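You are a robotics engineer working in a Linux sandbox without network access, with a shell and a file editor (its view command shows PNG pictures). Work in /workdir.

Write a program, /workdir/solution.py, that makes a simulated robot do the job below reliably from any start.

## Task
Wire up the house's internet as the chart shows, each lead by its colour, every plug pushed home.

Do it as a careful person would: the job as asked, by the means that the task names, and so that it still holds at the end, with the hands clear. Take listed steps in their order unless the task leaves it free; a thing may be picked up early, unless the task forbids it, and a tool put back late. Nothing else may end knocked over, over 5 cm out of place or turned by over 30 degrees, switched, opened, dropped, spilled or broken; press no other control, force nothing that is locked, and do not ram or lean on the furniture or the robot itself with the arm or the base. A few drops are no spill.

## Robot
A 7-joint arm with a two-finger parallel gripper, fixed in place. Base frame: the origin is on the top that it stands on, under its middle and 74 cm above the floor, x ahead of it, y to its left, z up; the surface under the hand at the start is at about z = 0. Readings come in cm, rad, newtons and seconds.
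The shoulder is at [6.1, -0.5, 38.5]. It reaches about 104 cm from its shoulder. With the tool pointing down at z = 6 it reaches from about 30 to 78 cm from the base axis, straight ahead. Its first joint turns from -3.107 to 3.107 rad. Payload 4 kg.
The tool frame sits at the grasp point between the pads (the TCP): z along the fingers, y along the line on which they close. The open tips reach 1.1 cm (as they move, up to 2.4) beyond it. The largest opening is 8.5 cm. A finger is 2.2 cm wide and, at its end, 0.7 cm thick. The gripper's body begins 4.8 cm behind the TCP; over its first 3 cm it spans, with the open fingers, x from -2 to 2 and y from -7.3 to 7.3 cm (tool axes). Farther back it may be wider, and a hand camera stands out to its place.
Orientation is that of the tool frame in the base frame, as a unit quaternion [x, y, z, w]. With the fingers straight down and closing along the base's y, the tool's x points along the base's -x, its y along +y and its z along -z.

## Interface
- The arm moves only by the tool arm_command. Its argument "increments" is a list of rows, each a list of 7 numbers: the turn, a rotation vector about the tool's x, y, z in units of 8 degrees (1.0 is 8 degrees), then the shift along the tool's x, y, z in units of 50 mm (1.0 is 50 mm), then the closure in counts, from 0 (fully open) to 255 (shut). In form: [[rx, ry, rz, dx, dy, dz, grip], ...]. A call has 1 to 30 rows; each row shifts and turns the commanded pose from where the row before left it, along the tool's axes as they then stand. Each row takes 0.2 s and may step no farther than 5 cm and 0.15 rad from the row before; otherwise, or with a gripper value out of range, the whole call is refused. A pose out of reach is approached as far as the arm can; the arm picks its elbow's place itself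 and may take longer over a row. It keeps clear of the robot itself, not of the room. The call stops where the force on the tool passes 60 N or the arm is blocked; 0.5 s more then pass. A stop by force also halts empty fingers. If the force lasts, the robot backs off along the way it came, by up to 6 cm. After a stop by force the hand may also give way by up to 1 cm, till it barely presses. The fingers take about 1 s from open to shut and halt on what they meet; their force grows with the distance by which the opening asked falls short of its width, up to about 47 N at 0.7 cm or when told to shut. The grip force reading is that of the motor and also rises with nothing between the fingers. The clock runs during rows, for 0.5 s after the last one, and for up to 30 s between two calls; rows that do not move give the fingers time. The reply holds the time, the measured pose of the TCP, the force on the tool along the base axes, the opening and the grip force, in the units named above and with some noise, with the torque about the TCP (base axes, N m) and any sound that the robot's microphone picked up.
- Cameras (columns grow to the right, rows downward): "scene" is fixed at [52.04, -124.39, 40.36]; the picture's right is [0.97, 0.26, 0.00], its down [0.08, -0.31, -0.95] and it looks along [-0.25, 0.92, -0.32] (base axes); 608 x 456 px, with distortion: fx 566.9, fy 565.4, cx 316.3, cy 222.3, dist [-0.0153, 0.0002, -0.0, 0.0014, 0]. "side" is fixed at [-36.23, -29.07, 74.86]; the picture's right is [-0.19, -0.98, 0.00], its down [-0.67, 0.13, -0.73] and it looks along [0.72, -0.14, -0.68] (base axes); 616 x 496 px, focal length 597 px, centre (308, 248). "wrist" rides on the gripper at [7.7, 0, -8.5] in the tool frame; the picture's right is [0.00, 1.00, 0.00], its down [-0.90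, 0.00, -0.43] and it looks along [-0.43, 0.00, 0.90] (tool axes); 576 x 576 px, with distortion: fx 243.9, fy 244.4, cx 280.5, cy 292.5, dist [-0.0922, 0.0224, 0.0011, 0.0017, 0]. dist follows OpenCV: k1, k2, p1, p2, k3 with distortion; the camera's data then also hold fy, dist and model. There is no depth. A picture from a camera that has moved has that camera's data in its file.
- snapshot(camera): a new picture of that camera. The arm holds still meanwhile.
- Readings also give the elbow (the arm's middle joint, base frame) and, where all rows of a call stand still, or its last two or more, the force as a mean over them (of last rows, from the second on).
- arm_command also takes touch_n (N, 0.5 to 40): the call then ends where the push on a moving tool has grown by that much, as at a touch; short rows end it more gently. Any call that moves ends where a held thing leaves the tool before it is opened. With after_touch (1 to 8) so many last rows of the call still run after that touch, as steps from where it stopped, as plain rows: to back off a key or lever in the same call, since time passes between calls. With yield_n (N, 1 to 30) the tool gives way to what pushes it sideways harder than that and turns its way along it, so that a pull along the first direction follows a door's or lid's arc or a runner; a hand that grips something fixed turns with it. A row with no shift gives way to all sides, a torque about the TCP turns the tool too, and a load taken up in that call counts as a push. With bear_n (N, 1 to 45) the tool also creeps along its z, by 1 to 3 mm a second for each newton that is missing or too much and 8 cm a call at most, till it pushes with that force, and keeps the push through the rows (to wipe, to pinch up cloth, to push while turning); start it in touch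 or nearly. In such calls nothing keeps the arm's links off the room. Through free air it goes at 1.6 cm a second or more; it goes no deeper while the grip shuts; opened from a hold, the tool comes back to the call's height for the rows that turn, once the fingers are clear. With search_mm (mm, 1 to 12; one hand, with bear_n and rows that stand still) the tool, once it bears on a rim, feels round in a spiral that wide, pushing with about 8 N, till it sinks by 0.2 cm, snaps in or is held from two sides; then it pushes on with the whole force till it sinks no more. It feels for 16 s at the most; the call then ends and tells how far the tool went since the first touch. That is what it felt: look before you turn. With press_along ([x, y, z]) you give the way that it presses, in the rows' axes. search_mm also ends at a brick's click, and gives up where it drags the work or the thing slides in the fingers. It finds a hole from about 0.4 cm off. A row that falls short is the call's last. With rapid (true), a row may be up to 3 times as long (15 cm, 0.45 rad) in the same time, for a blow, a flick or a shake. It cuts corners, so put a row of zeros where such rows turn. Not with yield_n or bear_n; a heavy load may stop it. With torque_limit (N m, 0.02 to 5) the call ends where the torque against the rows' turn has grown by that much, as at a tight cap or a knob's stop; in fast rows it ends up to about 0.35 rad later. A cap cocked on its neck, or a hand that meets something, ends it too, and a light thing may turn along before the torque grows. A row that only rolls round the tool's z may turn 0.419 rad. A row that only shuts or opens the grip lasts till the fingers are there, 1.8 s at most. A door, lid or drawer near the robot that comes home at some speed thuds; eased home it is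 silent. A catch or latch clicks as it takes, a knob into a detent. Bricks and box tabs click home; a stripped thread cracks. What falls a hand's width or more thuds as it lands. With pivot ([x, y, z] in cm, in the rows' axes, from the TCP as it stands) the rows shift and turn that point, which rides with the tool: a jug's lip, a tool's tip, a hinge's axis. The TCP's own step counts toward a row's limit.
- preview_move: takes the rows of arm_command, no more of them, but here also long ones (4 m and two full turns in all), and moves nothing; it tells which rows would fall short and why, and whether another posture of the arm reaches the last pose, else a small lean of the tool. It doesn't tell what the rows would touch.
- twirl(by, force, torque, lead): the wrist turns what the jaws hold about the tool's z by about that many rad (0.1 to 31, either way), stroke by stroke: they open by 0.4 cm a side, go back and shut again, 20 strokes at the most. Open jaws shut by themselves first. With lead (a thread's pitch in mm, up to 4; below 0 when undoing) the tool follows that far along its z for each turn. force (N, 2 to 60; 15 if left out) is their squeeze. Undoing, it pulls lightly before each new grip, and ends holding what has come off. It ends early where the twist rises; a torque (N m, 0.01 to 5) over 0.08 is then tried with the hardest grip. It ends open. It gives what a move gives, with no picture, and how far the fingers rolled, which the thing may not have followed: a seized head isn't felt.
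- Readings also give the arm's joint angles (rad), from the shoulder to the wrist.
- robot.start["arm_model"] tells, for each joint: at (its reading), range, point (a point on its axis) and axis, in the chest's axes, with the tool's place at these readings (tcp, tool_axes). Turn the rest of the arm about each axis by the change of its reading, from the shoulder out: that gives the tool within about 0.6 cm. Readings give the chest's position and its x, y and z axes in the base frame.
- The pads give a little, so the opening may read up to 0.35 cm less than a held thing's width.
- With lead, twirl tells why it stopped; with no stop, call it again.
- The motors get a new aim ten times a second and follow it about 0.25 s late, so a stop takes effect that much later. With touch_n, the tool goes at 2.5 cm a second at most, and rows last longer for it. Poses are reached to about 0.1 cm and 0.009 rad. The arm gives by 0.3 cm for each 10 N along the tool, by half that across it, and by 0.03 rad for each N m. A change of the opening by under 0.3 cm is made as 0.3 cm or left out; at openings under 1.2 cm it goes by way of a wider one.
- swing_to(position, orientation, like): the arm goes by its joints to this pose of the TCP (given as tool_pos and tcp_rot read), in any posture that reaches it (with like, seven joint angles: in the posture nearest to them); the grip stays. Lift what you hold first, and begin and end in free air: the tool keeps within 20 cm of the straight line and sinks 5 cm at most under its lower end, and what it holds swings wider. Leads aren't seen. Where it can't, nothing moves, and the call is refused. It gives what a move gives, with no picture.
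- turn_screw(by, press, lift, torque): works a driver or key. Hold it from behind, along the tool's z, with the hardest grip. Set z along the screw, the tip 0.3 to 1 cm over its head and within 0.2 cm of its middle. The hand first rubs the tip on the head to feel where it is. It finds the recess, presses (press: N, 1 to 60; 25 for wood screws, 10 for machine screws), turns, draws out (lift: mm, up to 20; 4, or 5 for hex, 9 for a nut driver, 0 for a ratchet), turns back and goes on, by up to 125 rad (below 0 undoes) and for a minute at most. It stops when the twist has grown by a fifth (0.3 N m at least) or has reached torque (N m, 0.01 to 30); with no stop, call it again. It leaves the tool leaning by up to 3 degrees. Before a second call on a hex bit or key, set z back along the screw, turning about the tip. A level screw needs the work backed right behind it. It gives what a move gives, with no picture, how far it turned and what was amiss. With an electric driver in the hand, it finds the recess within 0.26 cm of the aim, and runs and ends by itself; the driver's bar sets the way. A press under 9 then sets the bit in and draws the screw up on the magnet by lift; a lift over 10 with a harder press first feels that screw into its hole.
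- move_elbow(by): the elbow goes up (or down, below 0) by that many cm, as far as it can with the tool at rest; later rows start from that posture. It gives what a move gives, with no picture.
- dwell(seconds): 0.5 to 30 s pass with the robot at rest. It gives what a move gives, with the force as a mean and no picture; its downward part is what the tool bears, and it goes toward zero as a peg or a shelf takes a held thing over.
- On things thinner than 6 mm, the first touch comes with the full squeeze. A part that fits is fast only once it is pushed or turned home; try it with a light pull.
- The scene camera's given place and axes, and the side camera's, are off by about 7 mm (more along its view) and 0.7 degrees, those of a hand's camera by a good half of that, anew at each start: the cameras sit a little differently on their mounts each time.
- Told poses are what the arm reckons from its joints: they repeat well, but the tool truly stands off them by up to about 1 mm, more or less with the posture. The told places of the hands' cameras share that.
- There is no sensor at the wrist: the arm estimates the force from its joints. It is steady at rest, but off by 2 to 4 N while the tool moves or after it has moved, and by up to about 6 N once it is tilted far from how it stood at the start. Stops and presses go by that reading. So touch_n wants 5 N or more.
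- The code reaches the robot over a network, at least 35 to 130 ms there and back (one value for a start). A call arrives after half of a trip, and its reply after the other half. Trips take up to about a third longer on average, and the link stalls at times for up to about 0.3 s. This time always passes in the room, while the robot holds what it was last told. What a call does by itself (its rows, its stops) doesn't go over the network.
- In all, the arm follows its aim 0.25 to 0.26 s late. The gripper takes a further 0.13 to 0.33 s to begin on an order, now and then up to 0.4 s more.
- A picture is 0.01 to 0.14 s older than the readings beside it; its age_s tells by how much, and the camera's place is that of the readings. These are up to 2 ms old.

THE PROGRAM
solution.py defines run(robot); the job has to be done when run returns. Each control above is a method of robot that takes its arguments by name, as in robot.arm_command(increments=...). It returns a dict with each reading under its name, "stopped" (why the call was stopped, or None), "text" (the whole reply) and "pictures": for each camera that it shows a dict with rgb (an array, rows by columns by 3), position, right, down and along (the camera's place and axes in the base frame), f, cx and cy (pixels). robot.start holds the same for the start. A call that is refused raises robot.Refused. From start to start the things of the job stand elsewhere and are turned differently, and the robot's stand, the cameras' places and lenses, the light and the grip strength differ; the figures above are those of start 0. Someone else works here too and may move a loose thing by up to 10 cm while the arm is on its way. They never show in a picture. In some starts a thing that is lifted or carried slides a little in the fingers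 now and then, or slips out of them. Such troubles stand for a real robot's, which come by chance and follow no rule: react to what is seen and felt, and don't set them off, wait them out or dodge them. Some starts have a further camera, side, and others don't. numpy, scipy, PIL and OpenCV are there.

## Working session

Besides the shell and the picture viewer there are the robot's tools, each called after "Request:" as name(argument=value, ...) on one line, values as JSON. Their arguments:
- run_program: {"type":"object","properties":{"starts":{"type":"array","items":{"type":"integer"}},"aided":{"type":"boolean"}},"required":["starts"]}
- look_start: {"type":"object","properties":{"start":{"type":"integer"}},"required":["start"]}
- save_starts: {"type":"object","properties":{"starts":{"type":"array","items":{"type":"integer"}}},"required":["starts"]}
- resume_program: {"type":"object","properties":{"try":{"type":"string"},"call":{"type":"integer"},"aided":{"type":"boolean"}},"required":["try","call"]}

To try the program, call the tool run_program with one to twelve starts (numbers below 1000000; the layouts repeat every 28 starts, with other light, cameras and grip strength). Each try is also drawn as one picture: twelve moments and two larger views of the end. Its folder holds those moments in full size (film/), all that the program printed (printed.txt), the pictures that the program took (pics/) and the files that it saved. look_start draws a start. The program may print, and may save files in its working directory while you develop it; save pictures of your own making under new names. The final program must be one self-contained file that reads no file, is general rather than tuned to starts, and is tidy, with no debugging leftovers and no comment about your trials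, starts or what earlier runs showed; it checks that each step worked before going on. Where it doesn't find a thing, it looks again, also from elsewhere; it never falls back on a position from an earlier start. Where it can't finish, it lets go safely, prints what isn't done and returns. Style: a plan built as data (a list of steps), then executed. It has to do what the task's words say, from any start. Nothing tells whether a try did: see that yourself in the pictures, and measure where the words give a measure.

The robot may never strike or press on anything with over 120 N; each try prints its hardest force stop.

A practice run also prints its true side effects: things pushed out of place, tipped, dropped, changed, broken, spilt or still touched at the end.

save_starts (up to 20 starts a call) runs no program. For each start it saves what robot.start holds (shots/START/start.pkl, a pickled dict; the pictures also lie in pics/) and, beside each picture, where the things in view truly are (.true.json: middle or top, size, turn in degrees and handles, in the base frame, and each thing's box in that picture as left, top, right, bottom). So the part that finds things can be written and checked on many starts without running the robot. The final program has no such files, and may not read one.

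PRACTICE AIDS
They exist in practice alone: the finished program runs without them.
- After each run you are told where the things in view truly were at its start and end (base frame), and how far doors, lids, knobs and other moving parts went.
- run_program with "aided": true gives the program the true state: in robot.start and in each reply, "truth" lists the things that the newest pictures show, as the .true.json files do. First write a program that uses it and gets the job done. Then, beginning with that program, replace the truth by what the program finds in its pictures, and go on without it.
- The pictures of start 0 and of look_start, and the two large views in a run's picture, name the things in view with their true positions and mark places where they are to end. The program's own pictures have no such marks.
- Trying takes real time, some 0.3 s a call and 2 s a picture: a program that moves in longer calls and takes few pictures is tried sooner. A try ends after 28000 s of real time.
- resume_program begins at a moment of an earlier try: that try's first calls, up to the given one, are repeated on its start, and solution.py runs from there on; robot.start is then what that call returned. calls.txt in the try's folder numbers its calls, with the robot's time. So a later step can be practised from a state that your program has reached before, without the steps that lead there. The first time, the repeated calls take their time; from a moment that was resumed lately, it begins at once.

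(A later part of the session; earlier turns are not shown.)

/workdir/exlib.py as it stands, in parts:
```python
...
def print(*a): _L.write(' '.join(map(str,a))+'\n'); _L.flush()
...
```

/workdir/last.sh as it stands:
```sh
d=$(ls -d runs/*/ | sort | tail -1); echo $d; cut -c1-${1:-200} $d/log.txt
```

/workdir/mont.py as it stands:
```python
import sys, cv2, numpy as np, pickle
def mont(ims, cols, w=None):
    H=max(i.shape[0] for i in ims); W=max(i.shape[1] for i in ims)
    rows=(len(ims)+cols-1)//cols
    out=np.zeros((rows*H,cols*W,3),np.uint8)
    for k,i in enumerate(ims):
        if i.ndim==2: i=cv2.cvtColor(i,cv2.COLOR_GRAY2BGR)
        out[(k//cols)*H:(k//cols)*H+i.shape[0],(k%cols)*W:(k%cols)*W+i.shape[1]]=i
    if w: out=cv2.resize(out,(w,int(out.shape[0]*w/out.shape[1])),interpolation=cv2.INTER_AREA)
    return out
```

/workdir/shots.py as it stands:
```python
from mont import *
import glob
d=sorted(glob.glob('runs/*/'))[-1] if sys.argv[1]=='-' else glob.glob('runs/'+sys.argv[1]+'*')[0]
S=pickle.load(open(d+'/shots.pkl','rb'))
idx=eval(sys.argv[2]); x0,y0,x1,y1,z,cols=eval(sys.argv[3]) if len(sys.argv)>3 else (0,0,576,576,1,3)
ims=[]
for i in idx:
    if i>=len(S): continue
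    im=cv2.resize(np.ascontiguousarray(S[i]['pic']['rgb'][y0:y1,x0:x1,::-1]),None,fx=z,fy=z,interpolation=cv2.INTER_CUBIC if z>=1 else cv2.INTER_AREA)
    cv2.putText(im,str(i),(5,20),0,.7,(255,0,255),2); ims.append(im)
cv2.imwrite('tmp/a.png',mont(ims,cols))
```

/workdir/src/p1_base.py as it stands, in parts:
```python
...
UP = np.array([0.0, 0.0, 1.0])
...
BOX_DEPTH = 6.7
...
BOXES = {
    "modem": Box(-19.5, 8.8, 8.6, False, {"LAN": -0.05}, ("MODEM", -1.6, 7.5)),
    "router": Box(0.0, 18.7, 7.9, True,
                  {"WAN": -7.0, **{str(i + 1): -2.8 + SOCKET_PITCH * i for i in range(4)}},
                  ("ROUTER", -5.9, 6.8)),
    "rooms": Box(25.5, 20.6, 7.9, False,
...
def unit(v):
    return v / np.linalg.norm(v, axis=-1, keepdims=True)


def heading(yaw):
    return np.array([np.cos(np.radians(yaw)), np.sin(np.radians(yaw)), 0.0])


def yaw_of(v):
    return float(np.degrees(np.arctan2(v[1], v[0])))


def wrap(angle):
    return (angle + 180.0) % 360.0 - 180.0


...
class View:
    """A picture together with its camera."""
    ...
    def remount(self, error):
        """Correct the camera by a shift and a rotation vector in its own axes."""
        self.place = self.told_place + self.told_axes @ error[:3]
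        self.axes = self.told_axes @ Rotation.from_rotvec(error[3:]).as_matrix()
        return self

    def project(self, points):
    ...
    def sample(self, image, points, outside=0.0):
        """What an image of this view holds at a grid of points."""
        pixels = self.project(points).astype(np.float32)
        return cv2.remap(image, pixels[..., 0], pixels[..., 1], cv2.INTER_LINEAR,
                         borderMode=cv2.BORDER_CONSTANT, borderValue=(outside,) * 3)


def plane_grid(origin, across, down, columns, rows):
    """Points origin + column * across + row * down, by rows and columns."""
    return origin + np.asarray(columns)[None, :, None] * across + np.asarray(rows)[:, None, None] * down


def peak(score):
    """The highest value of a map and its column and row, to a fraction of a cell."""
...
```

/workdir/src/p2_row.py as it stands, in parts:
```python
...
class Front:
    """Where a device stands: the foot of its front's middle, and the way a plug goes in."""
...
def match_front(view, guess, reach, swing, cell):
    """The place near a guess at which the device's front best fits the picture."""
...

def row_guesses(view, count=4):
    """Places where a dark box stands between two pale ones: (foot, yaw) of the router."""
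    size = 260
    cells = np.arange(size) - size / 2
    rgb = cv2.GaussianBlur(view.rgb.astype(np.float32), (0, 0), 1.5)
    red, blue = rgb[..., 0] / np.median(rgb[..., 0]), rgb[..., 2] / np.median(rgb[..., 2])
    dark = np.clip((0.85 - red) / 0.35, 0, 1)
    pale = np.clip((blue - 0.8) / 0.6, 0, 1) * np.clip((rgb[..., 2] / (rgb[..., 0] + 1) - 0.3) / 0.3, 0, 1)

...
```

```bash
cd /workdir; sh last.sh 330 | sed 's/stop None//; s/^go \[[^]]*\]//' | grep -v "jaws [12][07]5"; python3 shots.py - "range(0,21,2)" "0,40,576,360,1,3"
```

```text
runs/009_start0/
 err [0.   0.   0.02] [ 0.15 -0.06 -0.18]  F [-0.3, 2.1, -0.6] w 8.53 t 2.1 []
grey 16.5 [([-15.5, -4.5, 0.7], -5.0, 90, [0.0, 1.4]), ([-7.5, -5.2, 0.7], -5.0, 90, [0.0, 1.4])]
 err [-0.02 -0.03  0.  ] [-0.03  0.21  0.11]  F [0.6, 0.4, 0.3] w 2.05 t 9.7 []
jaws 255 0.93 47.1 [37.58, -37.3, 2.76] 11.0
 err [-0.05 -0.01  0.01] [0.05 0.03 0.15]  F [0.4, 2.4, 0.2] w 0.93 t 15.6 []
   at [0.02 0.72 0.  ] F [-1.8 -7.6 -1.1] 0.93 []
   at [ 0.    1.36 -0.06] F [  0.9 -23.8  -1.7] 0.93 ['heard: snap']
grey -10.15 [([-6.2, -7.5, 0.7], 46.0, 90, [0.0, 1.4])]
 err [ 0.02 -0.01 -0.03] [-0.09 -0.07 -0.13]  F [-0.4, 2.3, -1.1] w 2.95 t 33.5 []
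jaws 255 1.6 46.8 [39.34, -39.36, 2.64] 35.0
 err [ 0.05 -0.07  0.03] [ 0.16  0.   -0.01]  F [0.5, 1.7, -0.3] w 1.6 t 38.2 []
   at [-0.03  0.68 -0.03] F [ -1.8 -10.6  -0.7] 1.6 []
   at [-0.01  1.37 -0.01] F [ -4.5 -34.6   3.3] 1.6 ['heard: snap']
blue 3.3 [([0.2, -11.0, 0.7], 33.0, 90, [0.0, 1.4]), ([7.0, -6.6, 0.7], 33.0, 90, [0.0, 1.4])]
 err [0.05 0.01 0.05] [0.11 0.04 0.13]  F [-0.4, 2.5, -0.1] w 2.95 t 55.4 []
jaws 255 1.6 46.7 [49.08, -48.0, 2.67] 56.7
 err [-0.02 -0.01 -0.01] [ 0.08 -0.14 -0.21]  F [-2.5, 1.7, 0.3] w 1.6 t 59.6 []
   at [-0.03  0.8   0.01] F [-2.3 -9.8 -0.8] 1.6 []
   at [-0.01  1.36  0.07] F [ -2.8 -30.3   0.6] 1.6 ['heard: snap']
blue -20.05 [([-4.5, -7.5, 0.7], 26.0, 90, [0.0, 1.4])]
 err [-0.02 -0.02 -0.03] [ 0.01 -0.29  0.04]  F [0.2, 1.6, 0.2] w 2.95 t 76.8 []
jaws 255 1.6 46.5 [40.25, -40.54, 2.66] 78.2
 err [-0.08 -0.04  0.12] [ 0.12 -0.14  0.15]  F [-0.9, 1.1, -0.7] w 1.6 t 81.7 []
   at [-0.03  0.73  0.01] F [ -3.1 -12.7  -3.2] 1.6 []
   at [-0.    1.35  0.  ] F [-11.  -40.2   1.8] 1.65 ['heard: snap']
red -13.45 [([13.2, -14.8, 0.7], 17.0, 90, [0.0, 1.4]), ([20.9, -12.5, 0.7], 17.0, 90, [0.0, 1.4])]
 err [-0.36  0.43  0.28] [0.32 0.14 0.24]  F [-1.5, 0.5, -0.4] w 2.95 t 100.8 []
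jaws 255 1.6 46.9 [47.07, -57.86, 3.05] 102.2
 err [-0.26  0.5   0.19] [0.55 0.04 0.26]  F [-1.4, 1.8, -0.3] w 1.6 t 107.0 []
   at [-0.49  0.18  0.18] F [ -3.5 -20.2   0.4] 1.6 []
   search [-0.05  1.6   0.49] F [-1.4 -0.1  1.5] 1.6 stopped in row 3: it sank and bears again, or is held from two sides; the commanded pose is now the measured one ['the tool went since the first touch: [1.38, 0.71, 0.33]', 'heard: snap', 'stopped in row 3: it sank and bears again, or is held from two sides; the commanded pose
red 0 [([10.0, -12.2, 0.7], -62.0, 90, [0.0, 1.4])]
 err [-0.3  -0.28  1.04] [ 4.07  1.5  -0.15]  F [0.1, 1.0, -0.3] w 2.95 t 129.2 []
jaws 255 1.6 47.2 [46.37, -53.46, 3.66] 130.6
 err [-0.01  0.15  0.52] [0.67 4.04 0.7 ]  F [-2.0, 1.8, -1.0] w 1.6 t 133.9 []
   at [0.02 0.03 0.33] F [ -4.  -16.7   4.2] 1.6 []
   search [0.3  2.1  0.68] F [-2.2 -1.8  0.3] 1.6 stopped in row 3: it sank and bears again, or is held from two sides; the commanded pose is now the measured one ['the tool went since the first touch: [1.72, 1.27, 0.37]', 'stopped in row 3: it sank and bears again, or is held from two sides; the commanded pose is now the measur
green 9.9 [([-33.0, -7.5, 0.7], -9.0, 90, [0.0, 1.4]), ([-25.1, -8.8, 0.7], -8.0, 90, [0.0, 1.4])]
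 err [-0.28 -0.22  1.46] [ 0.77  7.04 -1.52]  F [-0.4, 0.8, -1.3] w 2.05 t 161.3 []
jaws 255 0.0 37.5 [22.33, -27.54, 4.26] 162.7
 err [0.3  0.21 0.86] [-0.64  7.32 -1.41]  F [-0.8, 3.1, 0.2] w 0.0 t 168.1 []
   at [0.05 1.54 0.33] F [-0.8 -0.2 -1.1] 0.0 []
   at [0.04 3.44 0.05] F [-1.7 -5.8  1.9] 0.0 []
green -16.75 [([-33.0, -7.5, 0.7], -9.0, 90, [0.0, 1.4]), ([-25.1, -8.8, 0.7], -8.0, 90, [0.0, 1.4])]
 err [-0.25 -0.26  1.27] [0.89 7.39 0.2 ]  F [-0.9, 2.4, -1.2] w 3.0 t 187.4 []
jaws 255 0.0 37.2 [24.26, -26.85, 3.91] 188.8
 err [0.42 0.24 0.78] [-0.43  7.46  0.12]  F [0.5, 1.7, -0.7] w 0.0 t 191.7 []
   at [0.06 1.51 0.27] F [-1.6  0.4 -0.7] 0.0 []
   at [0.06 2.02 0.18] F [ -8.1 -32.7   7. ] 0.0 []
yellow -24.28 [([-28.7, -6.0, 0.7], 2.0, 90, [0.0, 1.4]), ([-20.7, -6.1, 0.7], 0.0, 90, [0.0, 1.4])]
 err [-0.11 -0.3   1.19] [-0.35  7.25 -0.04]  F [1.6, 3.5, 5.3] w 3.05 t 209.0 []
jaws 255 0.05 46.4 [29.49, -28.26, 3.86] 210.3
 err [-0.03  0.08  0.  ] [-0.07 -0.08 -0.2 ]  F [-1.8, 0.8, -0.4] w 0.0 t 212.4 []
   at [-0.    1.57 -0.04] F [-2.1  0.7  0.4] 0.0 []
   at [-0.    2.01  0.06] F [ -7.7 -31.7   6.2] 0.0 []
yellow -36.8 [([-28.7, -6.0, 0.7], 2.0, 90, [0.0, 1.4]), ([-21.4, -6.1, 0.7], 4.0, 90, [0.0, 1.4])]
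 err [-0.05 -0.03  0.03] [-0.02 -0.02  0.05]  F [-0.3, 1.0, 1.3] w 3.0 t 230.3 []
jaws 255 1.6 47.2 [23.83, -22.18, 2.67] 231.7
 err [ 1.44 -1.66 -0.01] [-0.01 -0.29 -0.61]  F [-0.9, 1.0, -1.2] w 1.6 t 234.6 ['out of reach, approached as far as the arm can: row 4 (row 4: joint 4 at its end (1 is at the shoulder); short by 0.6 cm and 0.0 rad)']
   at [ 2.43 -0.05  0.  ] F [-1.8 -3.5  0.1] 1.6 ['out of reach, approached as far as the arm can: row 5 (row 5: joint 4 at its end (1 is at the shoulder); short by 0.4 cm and 0.0 rad)']
   search [ 2.59 -0.05 -0.09] F [-2.1 -7.6  1.4] 1.6 None ['out of reach, approached as far as the arm can: row 3 (row 3: joint 4 at its end (1 is at the shoulder); short by 0.0 cm and 0.0 rad)', 'the tool went since the first touch: [0.12, -0.1, -0.03]']
```

View /workdir/tmp/a.png

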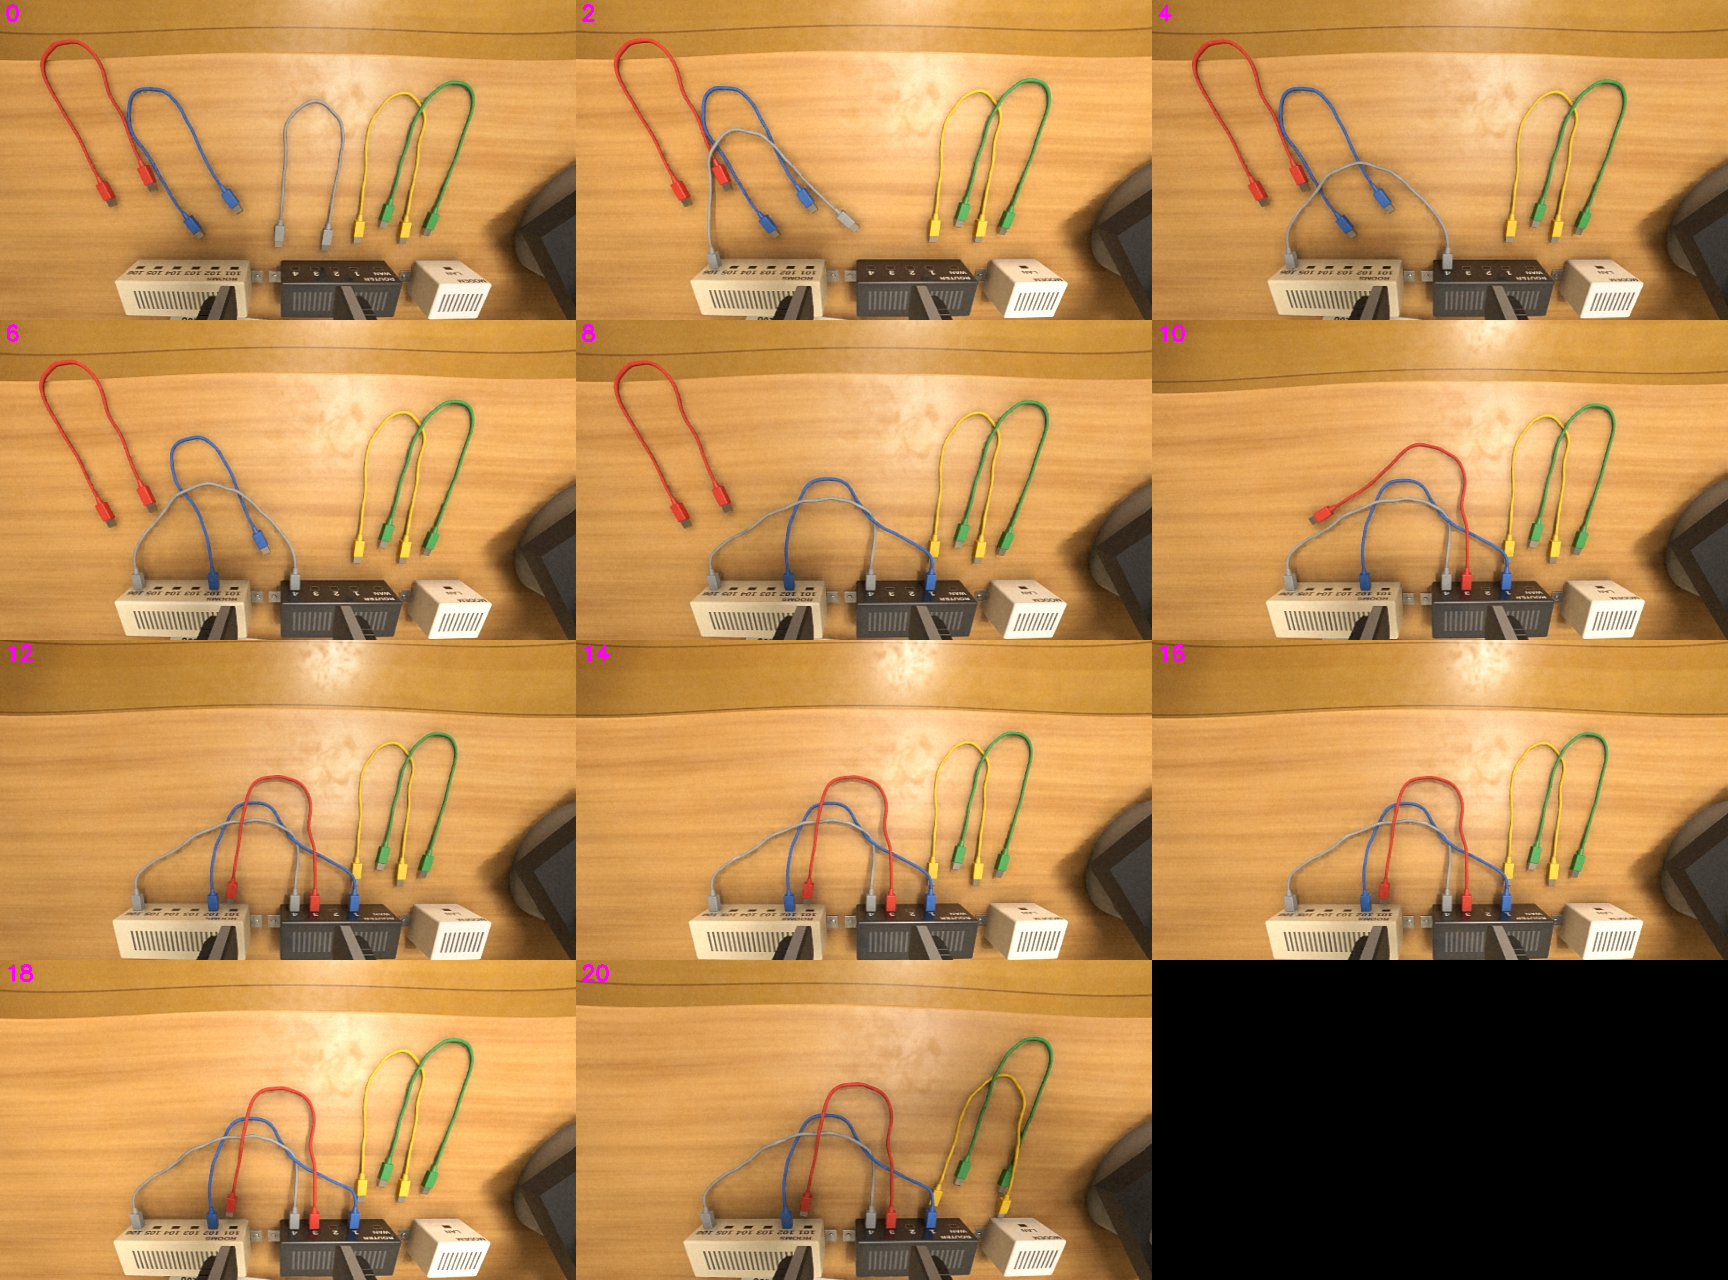

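```bash
cd /workdir; cat > t_geo.py <<'EOF'
import pickle
from mont import mont
exec(open('src/p1_base.py').read())
def box(im,v,lo,hi,T=lambda p:p,col=(0,255,0),z=1,o=(0,0)):
    C=np.array([[x,y,w] for x in(lo[0],hi[0]) for y in(lo[1],hi[1]) for w in(lo[2],hi[2])]);uv=((v.project(T(C))-o+.5)*z).astype(int)
    for i in range(8):
        for b in(1,2,4):
            if not i&b: cv2.line(im,tuple(map(int,uv[i])),tuple(map(int,uv[i|b])),col,1)
ims=[]
for s in (9,11,15,19):
    d=pickle.load(open(f'shots/{s}/start.pkl','rb')); v=View(d['pictures']['scene']); c=v.project(np.array([0,0,8.])).astype(int); o=np.maximum(c-(100,75),0)
    im=cv2.resize(v.rgb[o[1]:o[1]+140,o[0]:o[0]+200,::-1].copy(),None,fx=2.2,fy=2.2,interpolation=cv2.INTER_CUBIC); im=cv2.convertScaleAbs(im,alpha=1.5)
    box(im,v,(-15,-12,7),(15,12,10.3),z=2.2,o=o); ims.append(im)
for s in (19,28,8,1):
    d=pickle.load(open(f'shots/{s}/start.pkl','rb')); v=View(d['pictures']['scene']); p=np.array(d['tool_pos']);R=Rotation.from_quat(d['tcp_rot']).as_matrix(); c=v.project(p+UP*9).astype(int); w=200 if s==1 else 130;o=np.maximum(c-(w//2,w//2),0);z=440/w
    im=cv2.resize(v.rgb[o[1]:o[1]+w,o[0]:o[0]+w,::-1].copy(),None,fx=z,fy=z,interpolation=cv2.INTER_CUBIC); im=cv2.convertScaleAbs(im,alpha=1.7)
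    T=lambda q:p+q@R.T
    box(im,v,(-2,-7.3,-7.8),(2,7.3,-4.8),T,z=z,o=o);box(im,v,(6.5,-2,-11.5),(10,2,-8),T,(0,0,255),z=z,o=o);box(im,v,(-1.1,4.25,-2.6),(1.1,5,1.1),T,(255,0,0),z=z,o=o); ims.append(im)
cv2.imwrite('tmp/a.png',np.vstack([mont(ims[:4],4),mont(ims[4:],4)]))
EOF
python3 t_geo.py
```

```text
(no output)
```

View /workdir/tmp/a.png

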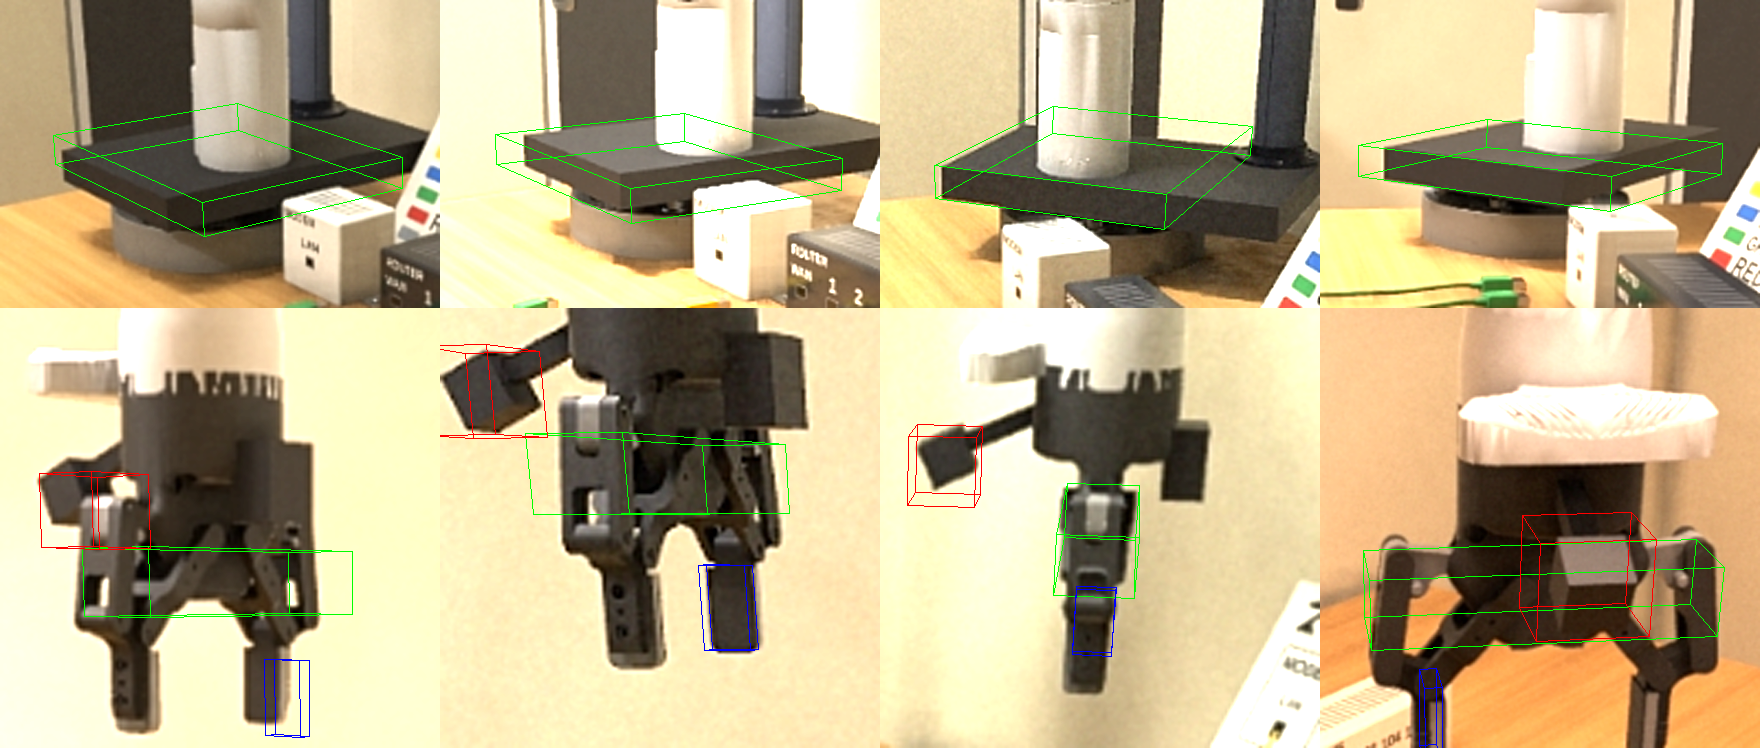

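```bash
cd /workdir; python3 shots.py - "[1,3,5,7,9,11,19]" "240,280,330,430,4.6,4"
```

```text
(no output)
```

View /workdir/tmp/a.png

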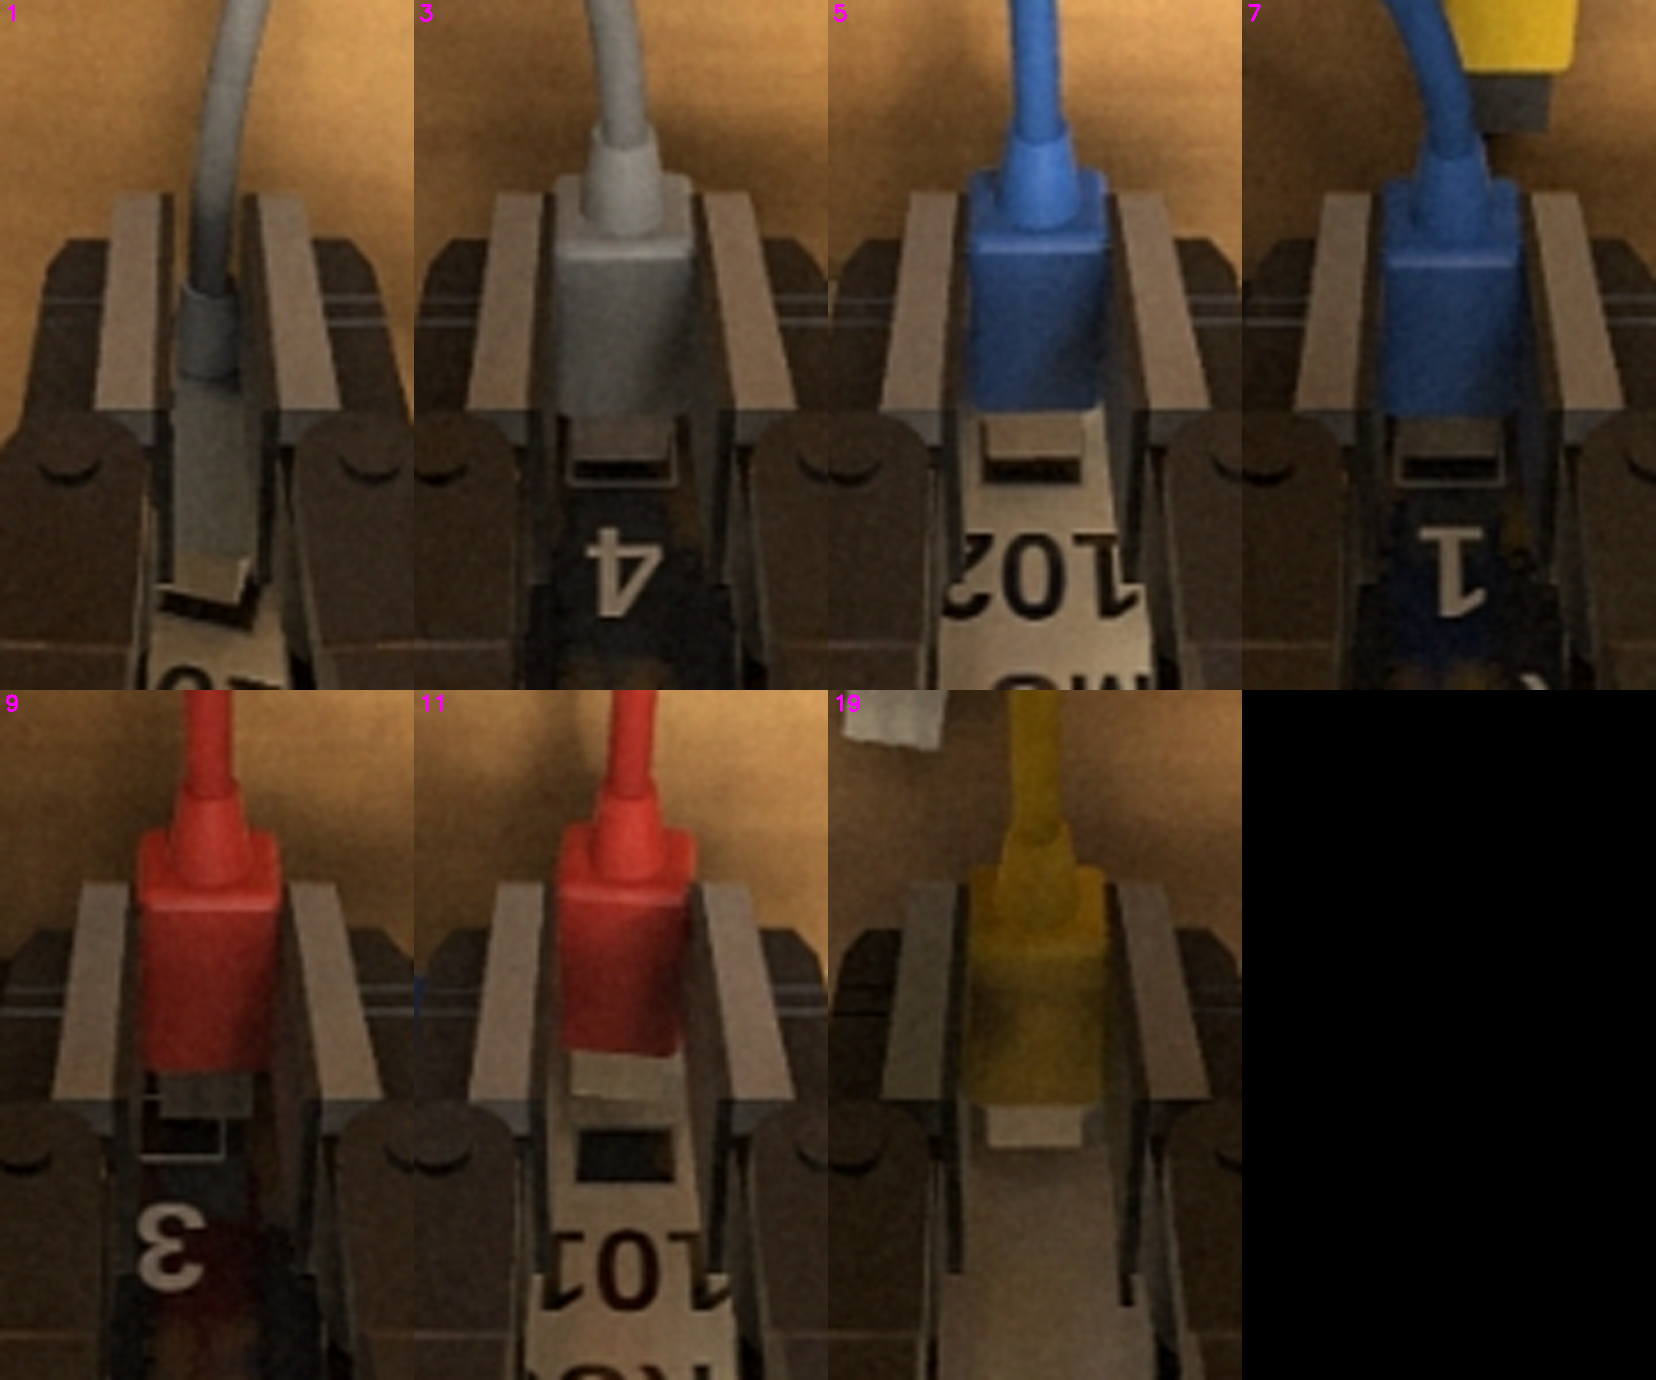

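```bash
cd /workdir; python3 - <<'EOF'
s=open('src/p2_row.py').read()
i=s.index("def row_guesses"); 
s=s[:i]+'''def row_guesses(view, count=5):
    """Places within reach where a dark box stands between two pale ones: (foot, yaw)."""
    size = 220
    cells = np.arange(size) - size / 2
    red, _, blue = cv2.split(cv2.GaussianBlur(view.rgb.astype(np.float32), (0, 0), 1.0) + 1)
    bright = np.percentile(red, 75)
    dark = np.clip((0.6 - red / bright) / 0.2, 0, 1)
    bluish = blue / red
    timber = np.percentile(bluish, 20)
    pale = (1 - dark) * np.clip((bluish / timber - 1.25) / 0.3, 0, 1)
    wood = (1 - dark) * (1 - pale)

    def footprint(image, heights):
        return np.min([view.sample(image, plane_grid(z * UP, heading(0), heading(90), cells, cells))
                       for z in heights], axis=0)

    dark, pale = footprint(dark, (1.5, 4.0, 6.5)), footprint(pale, (1.5, 4.0, 6.5))
    wood = footprint(wood, (0.0,))
    distance = np.hypot(cells[None, :], cells[:, None])
    in_reach = ((distance > 25) & (distance < 80)).astype(np.float32)
    found = []
    for yaw in range(0, 360, 4):
        grid = (plane_grid(0, heading(yaw - 90), heading(yaw), cells, cells) + size / 2).astype(np.float32)

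        def filled(image, width, depth):
            return cv2.blur(cv2.remap(image, grid[..., 0], grid[..., 1], cv2.INTER_LINEAR), (width, depth))

        score = in_reach * np.roll(filled(wood, 56, 8), 10, axis=0)
        for box in BOXES.values():
            fill = filled(dark if box.dark else pale, round(box.width) - 2, 5)
            score = score * (0.05 + np.roll(fill, -round(box.place), axis=1))
        best, x, y = peak(score)
        middle = (x - size / 2) * heading(yaw - 90) + (y - size / 2) * heading(yaw)
        found.append((best, middle - BOX_DEPTH / 2 * heading(yaw), float(yaw)))
    kept = []
    for _, foot, yaw in sorted(found, key=lambda item: -item[0]):
        if all(abs(wrap(yaw - other)) > 7 or np.linalg.norm(foot - place) > 6 for place, other in kept):
            kept.append((foot, yaw))
    return kept[:count]


def row_at(foot, yaw):
    return {name: Front(box, foot + box.place * heading(yaw - 90), yaw) for name, box in BOXES.items()}


def match_row(view, foot, yaw, reach=5.0, swing=6.0):
    """The router's foot and yaw that fit a picture best near a guess, or None."""
    fronts = [match_front(view, front, reach, swing, 0.2) for front in row_at(foot, yaw).values()]
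    fronts = [front for front in fronts if front.match > 0.48]
    if len(fronts) < 2:
        return None
    span = fronts[-1].box.place - fronts[0].box.place
    if abs(np.linalg.norm(fronts[-1].foot - fronts[0].foot) - span) > 2.0:
        return None
    right = unit(fronts[-1].foot - fronts[0].foot)
    return np.mean([front.foot - front.box.place * right for front in fronts], axis=0), yaw_of(right) + 90


def find_row(view):
    for foot, yaw in row_guesses(view):
        found = match_row(view, foot, yaw)
        if found:
            return found
    return None


def socket_drawing(dark, cell):
    def rectangle(width, height):
        across = np.clip((width / 2 - np.abs(np.arange(-38, 39) * cell)) / cell + 0.5, 0, 1)
        down = np.clip((height / 2 - np.abs(np.arange(-33, 34) * cell)) / cell + 0.5, 0, 1)
        return np.outer(down, across).astype(np.float32)

    drawing = rectangle(1.46, 1.08) - 1.2 * rectangle(1.3, 0.92) if dark else -rectangle(1.35, 0.97)
    return cv2.GaussianBlur(drawing, (0, 0), 1.6)


def sight_sockets(view, front, reach):
    """The empty sockets that a close picture shows: label to place on the device's front."""
    cell = 0.025
    drawing = socket_drawing(front.box.dark, cell)
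    grey = view.rgb.astype(np.float32).mean(2)
    slack = round(reach / cell)
    columns, rows = ((np.arange(n + 2 * slack) - (n - 1) / 2 - slack) * cell for n in drawing.shape[::-1])
    seen = {}
    for label in front.box.sockets:
        socket = front.socket(label)
        sight = socket - view.place
        pixel = view.project(socket)
        if (np.linalg.norm(sight) > 28 or unit(sight) @ front.inward < 0.4
                or not np.all((pixel > 25) & (pixel < np.array(grey.shape[::-1]) - 25))):
            continue
        patch = view.sample(grey, plane_grid(socket, front.right, -UP, columns, rows))
        match, x, y = peak(cv2.matchTemplate(patch, drawing, cv2.TM_CCOEFF_NORMED))
        if match > (0.55 if front.box.dark else 0.9) and 0 < min(x, y) and max(x, y) < 2 * slack:
            seen[label] = socket + (x - slack) * cell * front.right - (y - slack) * cell * UP
    return seen


def adjust(views, fronts, mount, reach):
    """Fit the devices' places and the hand camera's mounting to the sockets in many views."""
    sightings = [(view, name, label, view.remount(mount).project(place))
                 for view in views for name, front in fronts.items()
                 for label, place in sight_sockets(view.remount(mount), front, reach).items()]

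    def unpack(x):
        return {name: Front(front.box, np.array([x[7 + 3 * i], x[8 + 3 * i], x[6]]), x[9 + 3 * i])
                for i, (name, front) in enumerate(fronts.items())}

    def errors(x):
        row = unpack(x)
        for view in views:
            view.remount(x[:6])
        line = yaw_of(row["rooms"].foot - row["modem"].foot) + 90
        misses = [view.project(row[name].socket(label)) - pixel for view, name, label, pixel in sightings]
        beliefs = [x[:3] / 0.4, x[3:6] / 0.008, [x[6] / 0.05],
                   [wrap(front.yaw - line) / 0.15 for front in row.values()],
                   *[(row[name].foot - front.foot)[:2] / 3.0 for name, front in fronts.items()]]
        return np.concatenate([*misses, 0.3 * np.concatenate(beliefs)])

    start = np.r_[mount, 0.0, np.ravel([[*front.foot[:2], front.yaw] for front in fronts.values()])]
    fit = least_squares(errors, start, loss="soft_l1", f_scale=0.4, x_scale="jac")
    misses = np.linalg.norm(errors(fit.x)[:2 * len(sightings)].reshape(-1, 2), axis=1)
    counts = {name: sum(miss < 1.0 for miss, item in zip(misses, sightings) if item[1] == name)
              for name in fronts}
    return unpack(fit.x), fit.x[:6], counts


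'''
open('src/p2_row.py','w').write(s)
EOF
cat > t_row.py <<'EOF'
import pickle,time,sys
exec(open('src/p1_base.py').read()+open('src/p2_row.py').read())
for s in range(32):
    d=pickle.load(open(f'shots/{s}/start.pkl','rb'))
    print(s,end=' ')
    for c in ('scene','side'):
        t=time.time(); v=View(d['pictures'][c]); r=find_row(v)
        if r is None: print('None',end=' | '); continue
        f,yaw=r;u=heading(yaw-90);n=heading(yaw);J=np.array([6,0,0]); 
        print('%.1f M %.1f P6 %.1f n %.1f'%(yaw,(f-J)@u-19.55,(f-J)@u+33.75,(f-J)@n),end=' | ')
    print()
EOF
python3 t_row.py
```

```text
0 44.3 M 19.3 P6 72.6 n 5.7 | 44.8 M 20.8 P6 74.1 n 3.8 | 
1 44.5 M 23.7 P6 77.0 n 2.6 | 44.9 M 25.9 P6 79.2 n 3.6 | 
2 44.6 M 32.5 P6 85.8 n 2.9 | 45.1 M 31.0 P6 84.3 n 3.8 | 
3 44.5 M 28.1 P6 81.4 n -8.6 | 44.8 M 30.0 P6 83.3 n -6.3 | 
4 89.9 M 19.1 P6 72.4 n -6.8 | 89.9 M 18.3 P6 71.6 n -7.4 | 
5 45.3 M 26.4 P6 79.7 n -1.7 | 44.4 M 25.2 P6 78.5 n -1.6 | 
6 45.2 M 18.5 P6 71.8 n -5.7 | 45.0 M 19.7 P6 73.0 n -6.3 | 
7 45.2 M 15.6 P6 68.9 n -0.7 | 45.3 M 19.8 P6 73.1 n -2.0 | 
8 44.1 M 19.1 P6 72.4 n -5.2 | 44.5 M 19.7 P6 73.0 n -6.4 | 
9 90.0 M 12.7 P6 66.0 n -2.7 | 89.7 M 13.7 P6 67.0 n -0.8 | 
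10 45.2 M 28.4 P6 81.7 n -7.0 | 44.8 M 25.1 P6 78.4 n -6.0 | 
11 88.8 M 12.4 P6 65.7 n -3.8 | 90.3 M 13.1 P6 66.4 n -7.5 | 
12 90.0 M 15.9 P6 69.2 n -6.8 | 90.3 M 13.3 P6 66.6 n -6.7 | 
13 88.9 M 8.9 P6 62.2 n 0.3 | 90.1 M 13.8 P6 67.1 n -1.5 | 
14 None | 45.2 M 20.7 P6 74.0 n -5.4 | 
15 135.6 M 16.4 P6 69.7 n -13.4 | 135.4 M 15.4 P6 68.7 n -12.6 | 
16 None | 45.6 M 26.5 P6 79.8 n -7.8 | 
17 44.9 M 24.5 P6 77.8 n -1.8 | None | 
18 44.8 M 22.5 P6 75.8 n -11.6 | 44.8 M 26.0 P6 79.3 n -12.0 | 
19 None | 45.2 M 26.1 P6 79.4 n -7.5 | 
20 89.7 M 16.0 P6 69.3 n -8.3 | 90.4 M 19.1 P6 72.4 n -6.7 | 
21 90.6 M 11.7 P6 65.0 n -6.2 | 89.5 M 19.2 P6 72.5 n -6.8 | 
22 45.1 M 24.9 P6 78.2 n -1.4 | 44.8 M 23.6 P6 76.9 n -1.9 | 
23 43.4 M 20.5 P6 73.8 n -2.8 | 44.8 M 19.8 P6 73.1 n -6.9 | 
24 44.2 M 18.4 P6 71.7 n 5.1 | 44.8 M 19.3 P6 72.6 n 3.9 | 
25 None | 44.8 M 29.3 P6 82.6 n 3.9 | 
26 44.9 M 23.5 P6 76.8 n -1.4 | 45.2 M 25.3 P6 78.6 n -0.7 | 
27 44.8 M 25.9 P6 79.2 n -12.4 | 45.1 M 24.5 P6 77.8 n -11.5 | 
28 44.8 M 20.3 P6 73.6 n 3.9 | 44.9 M 20.2 P6 73.5 n 3.4 | 
29 45.7 M 23.8 P6 77.1 n 2.0 | 44.7 M 24.3 P6 77.6 n 4.4 | 
30 44.9 M 28.7 P6 82.0 n 2.9 | 45.0 M 30.4 P6 83.7 n 3.8 | 
31 None | 45.0 M 29.7 P6 83.0 n -7.3 | 
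```

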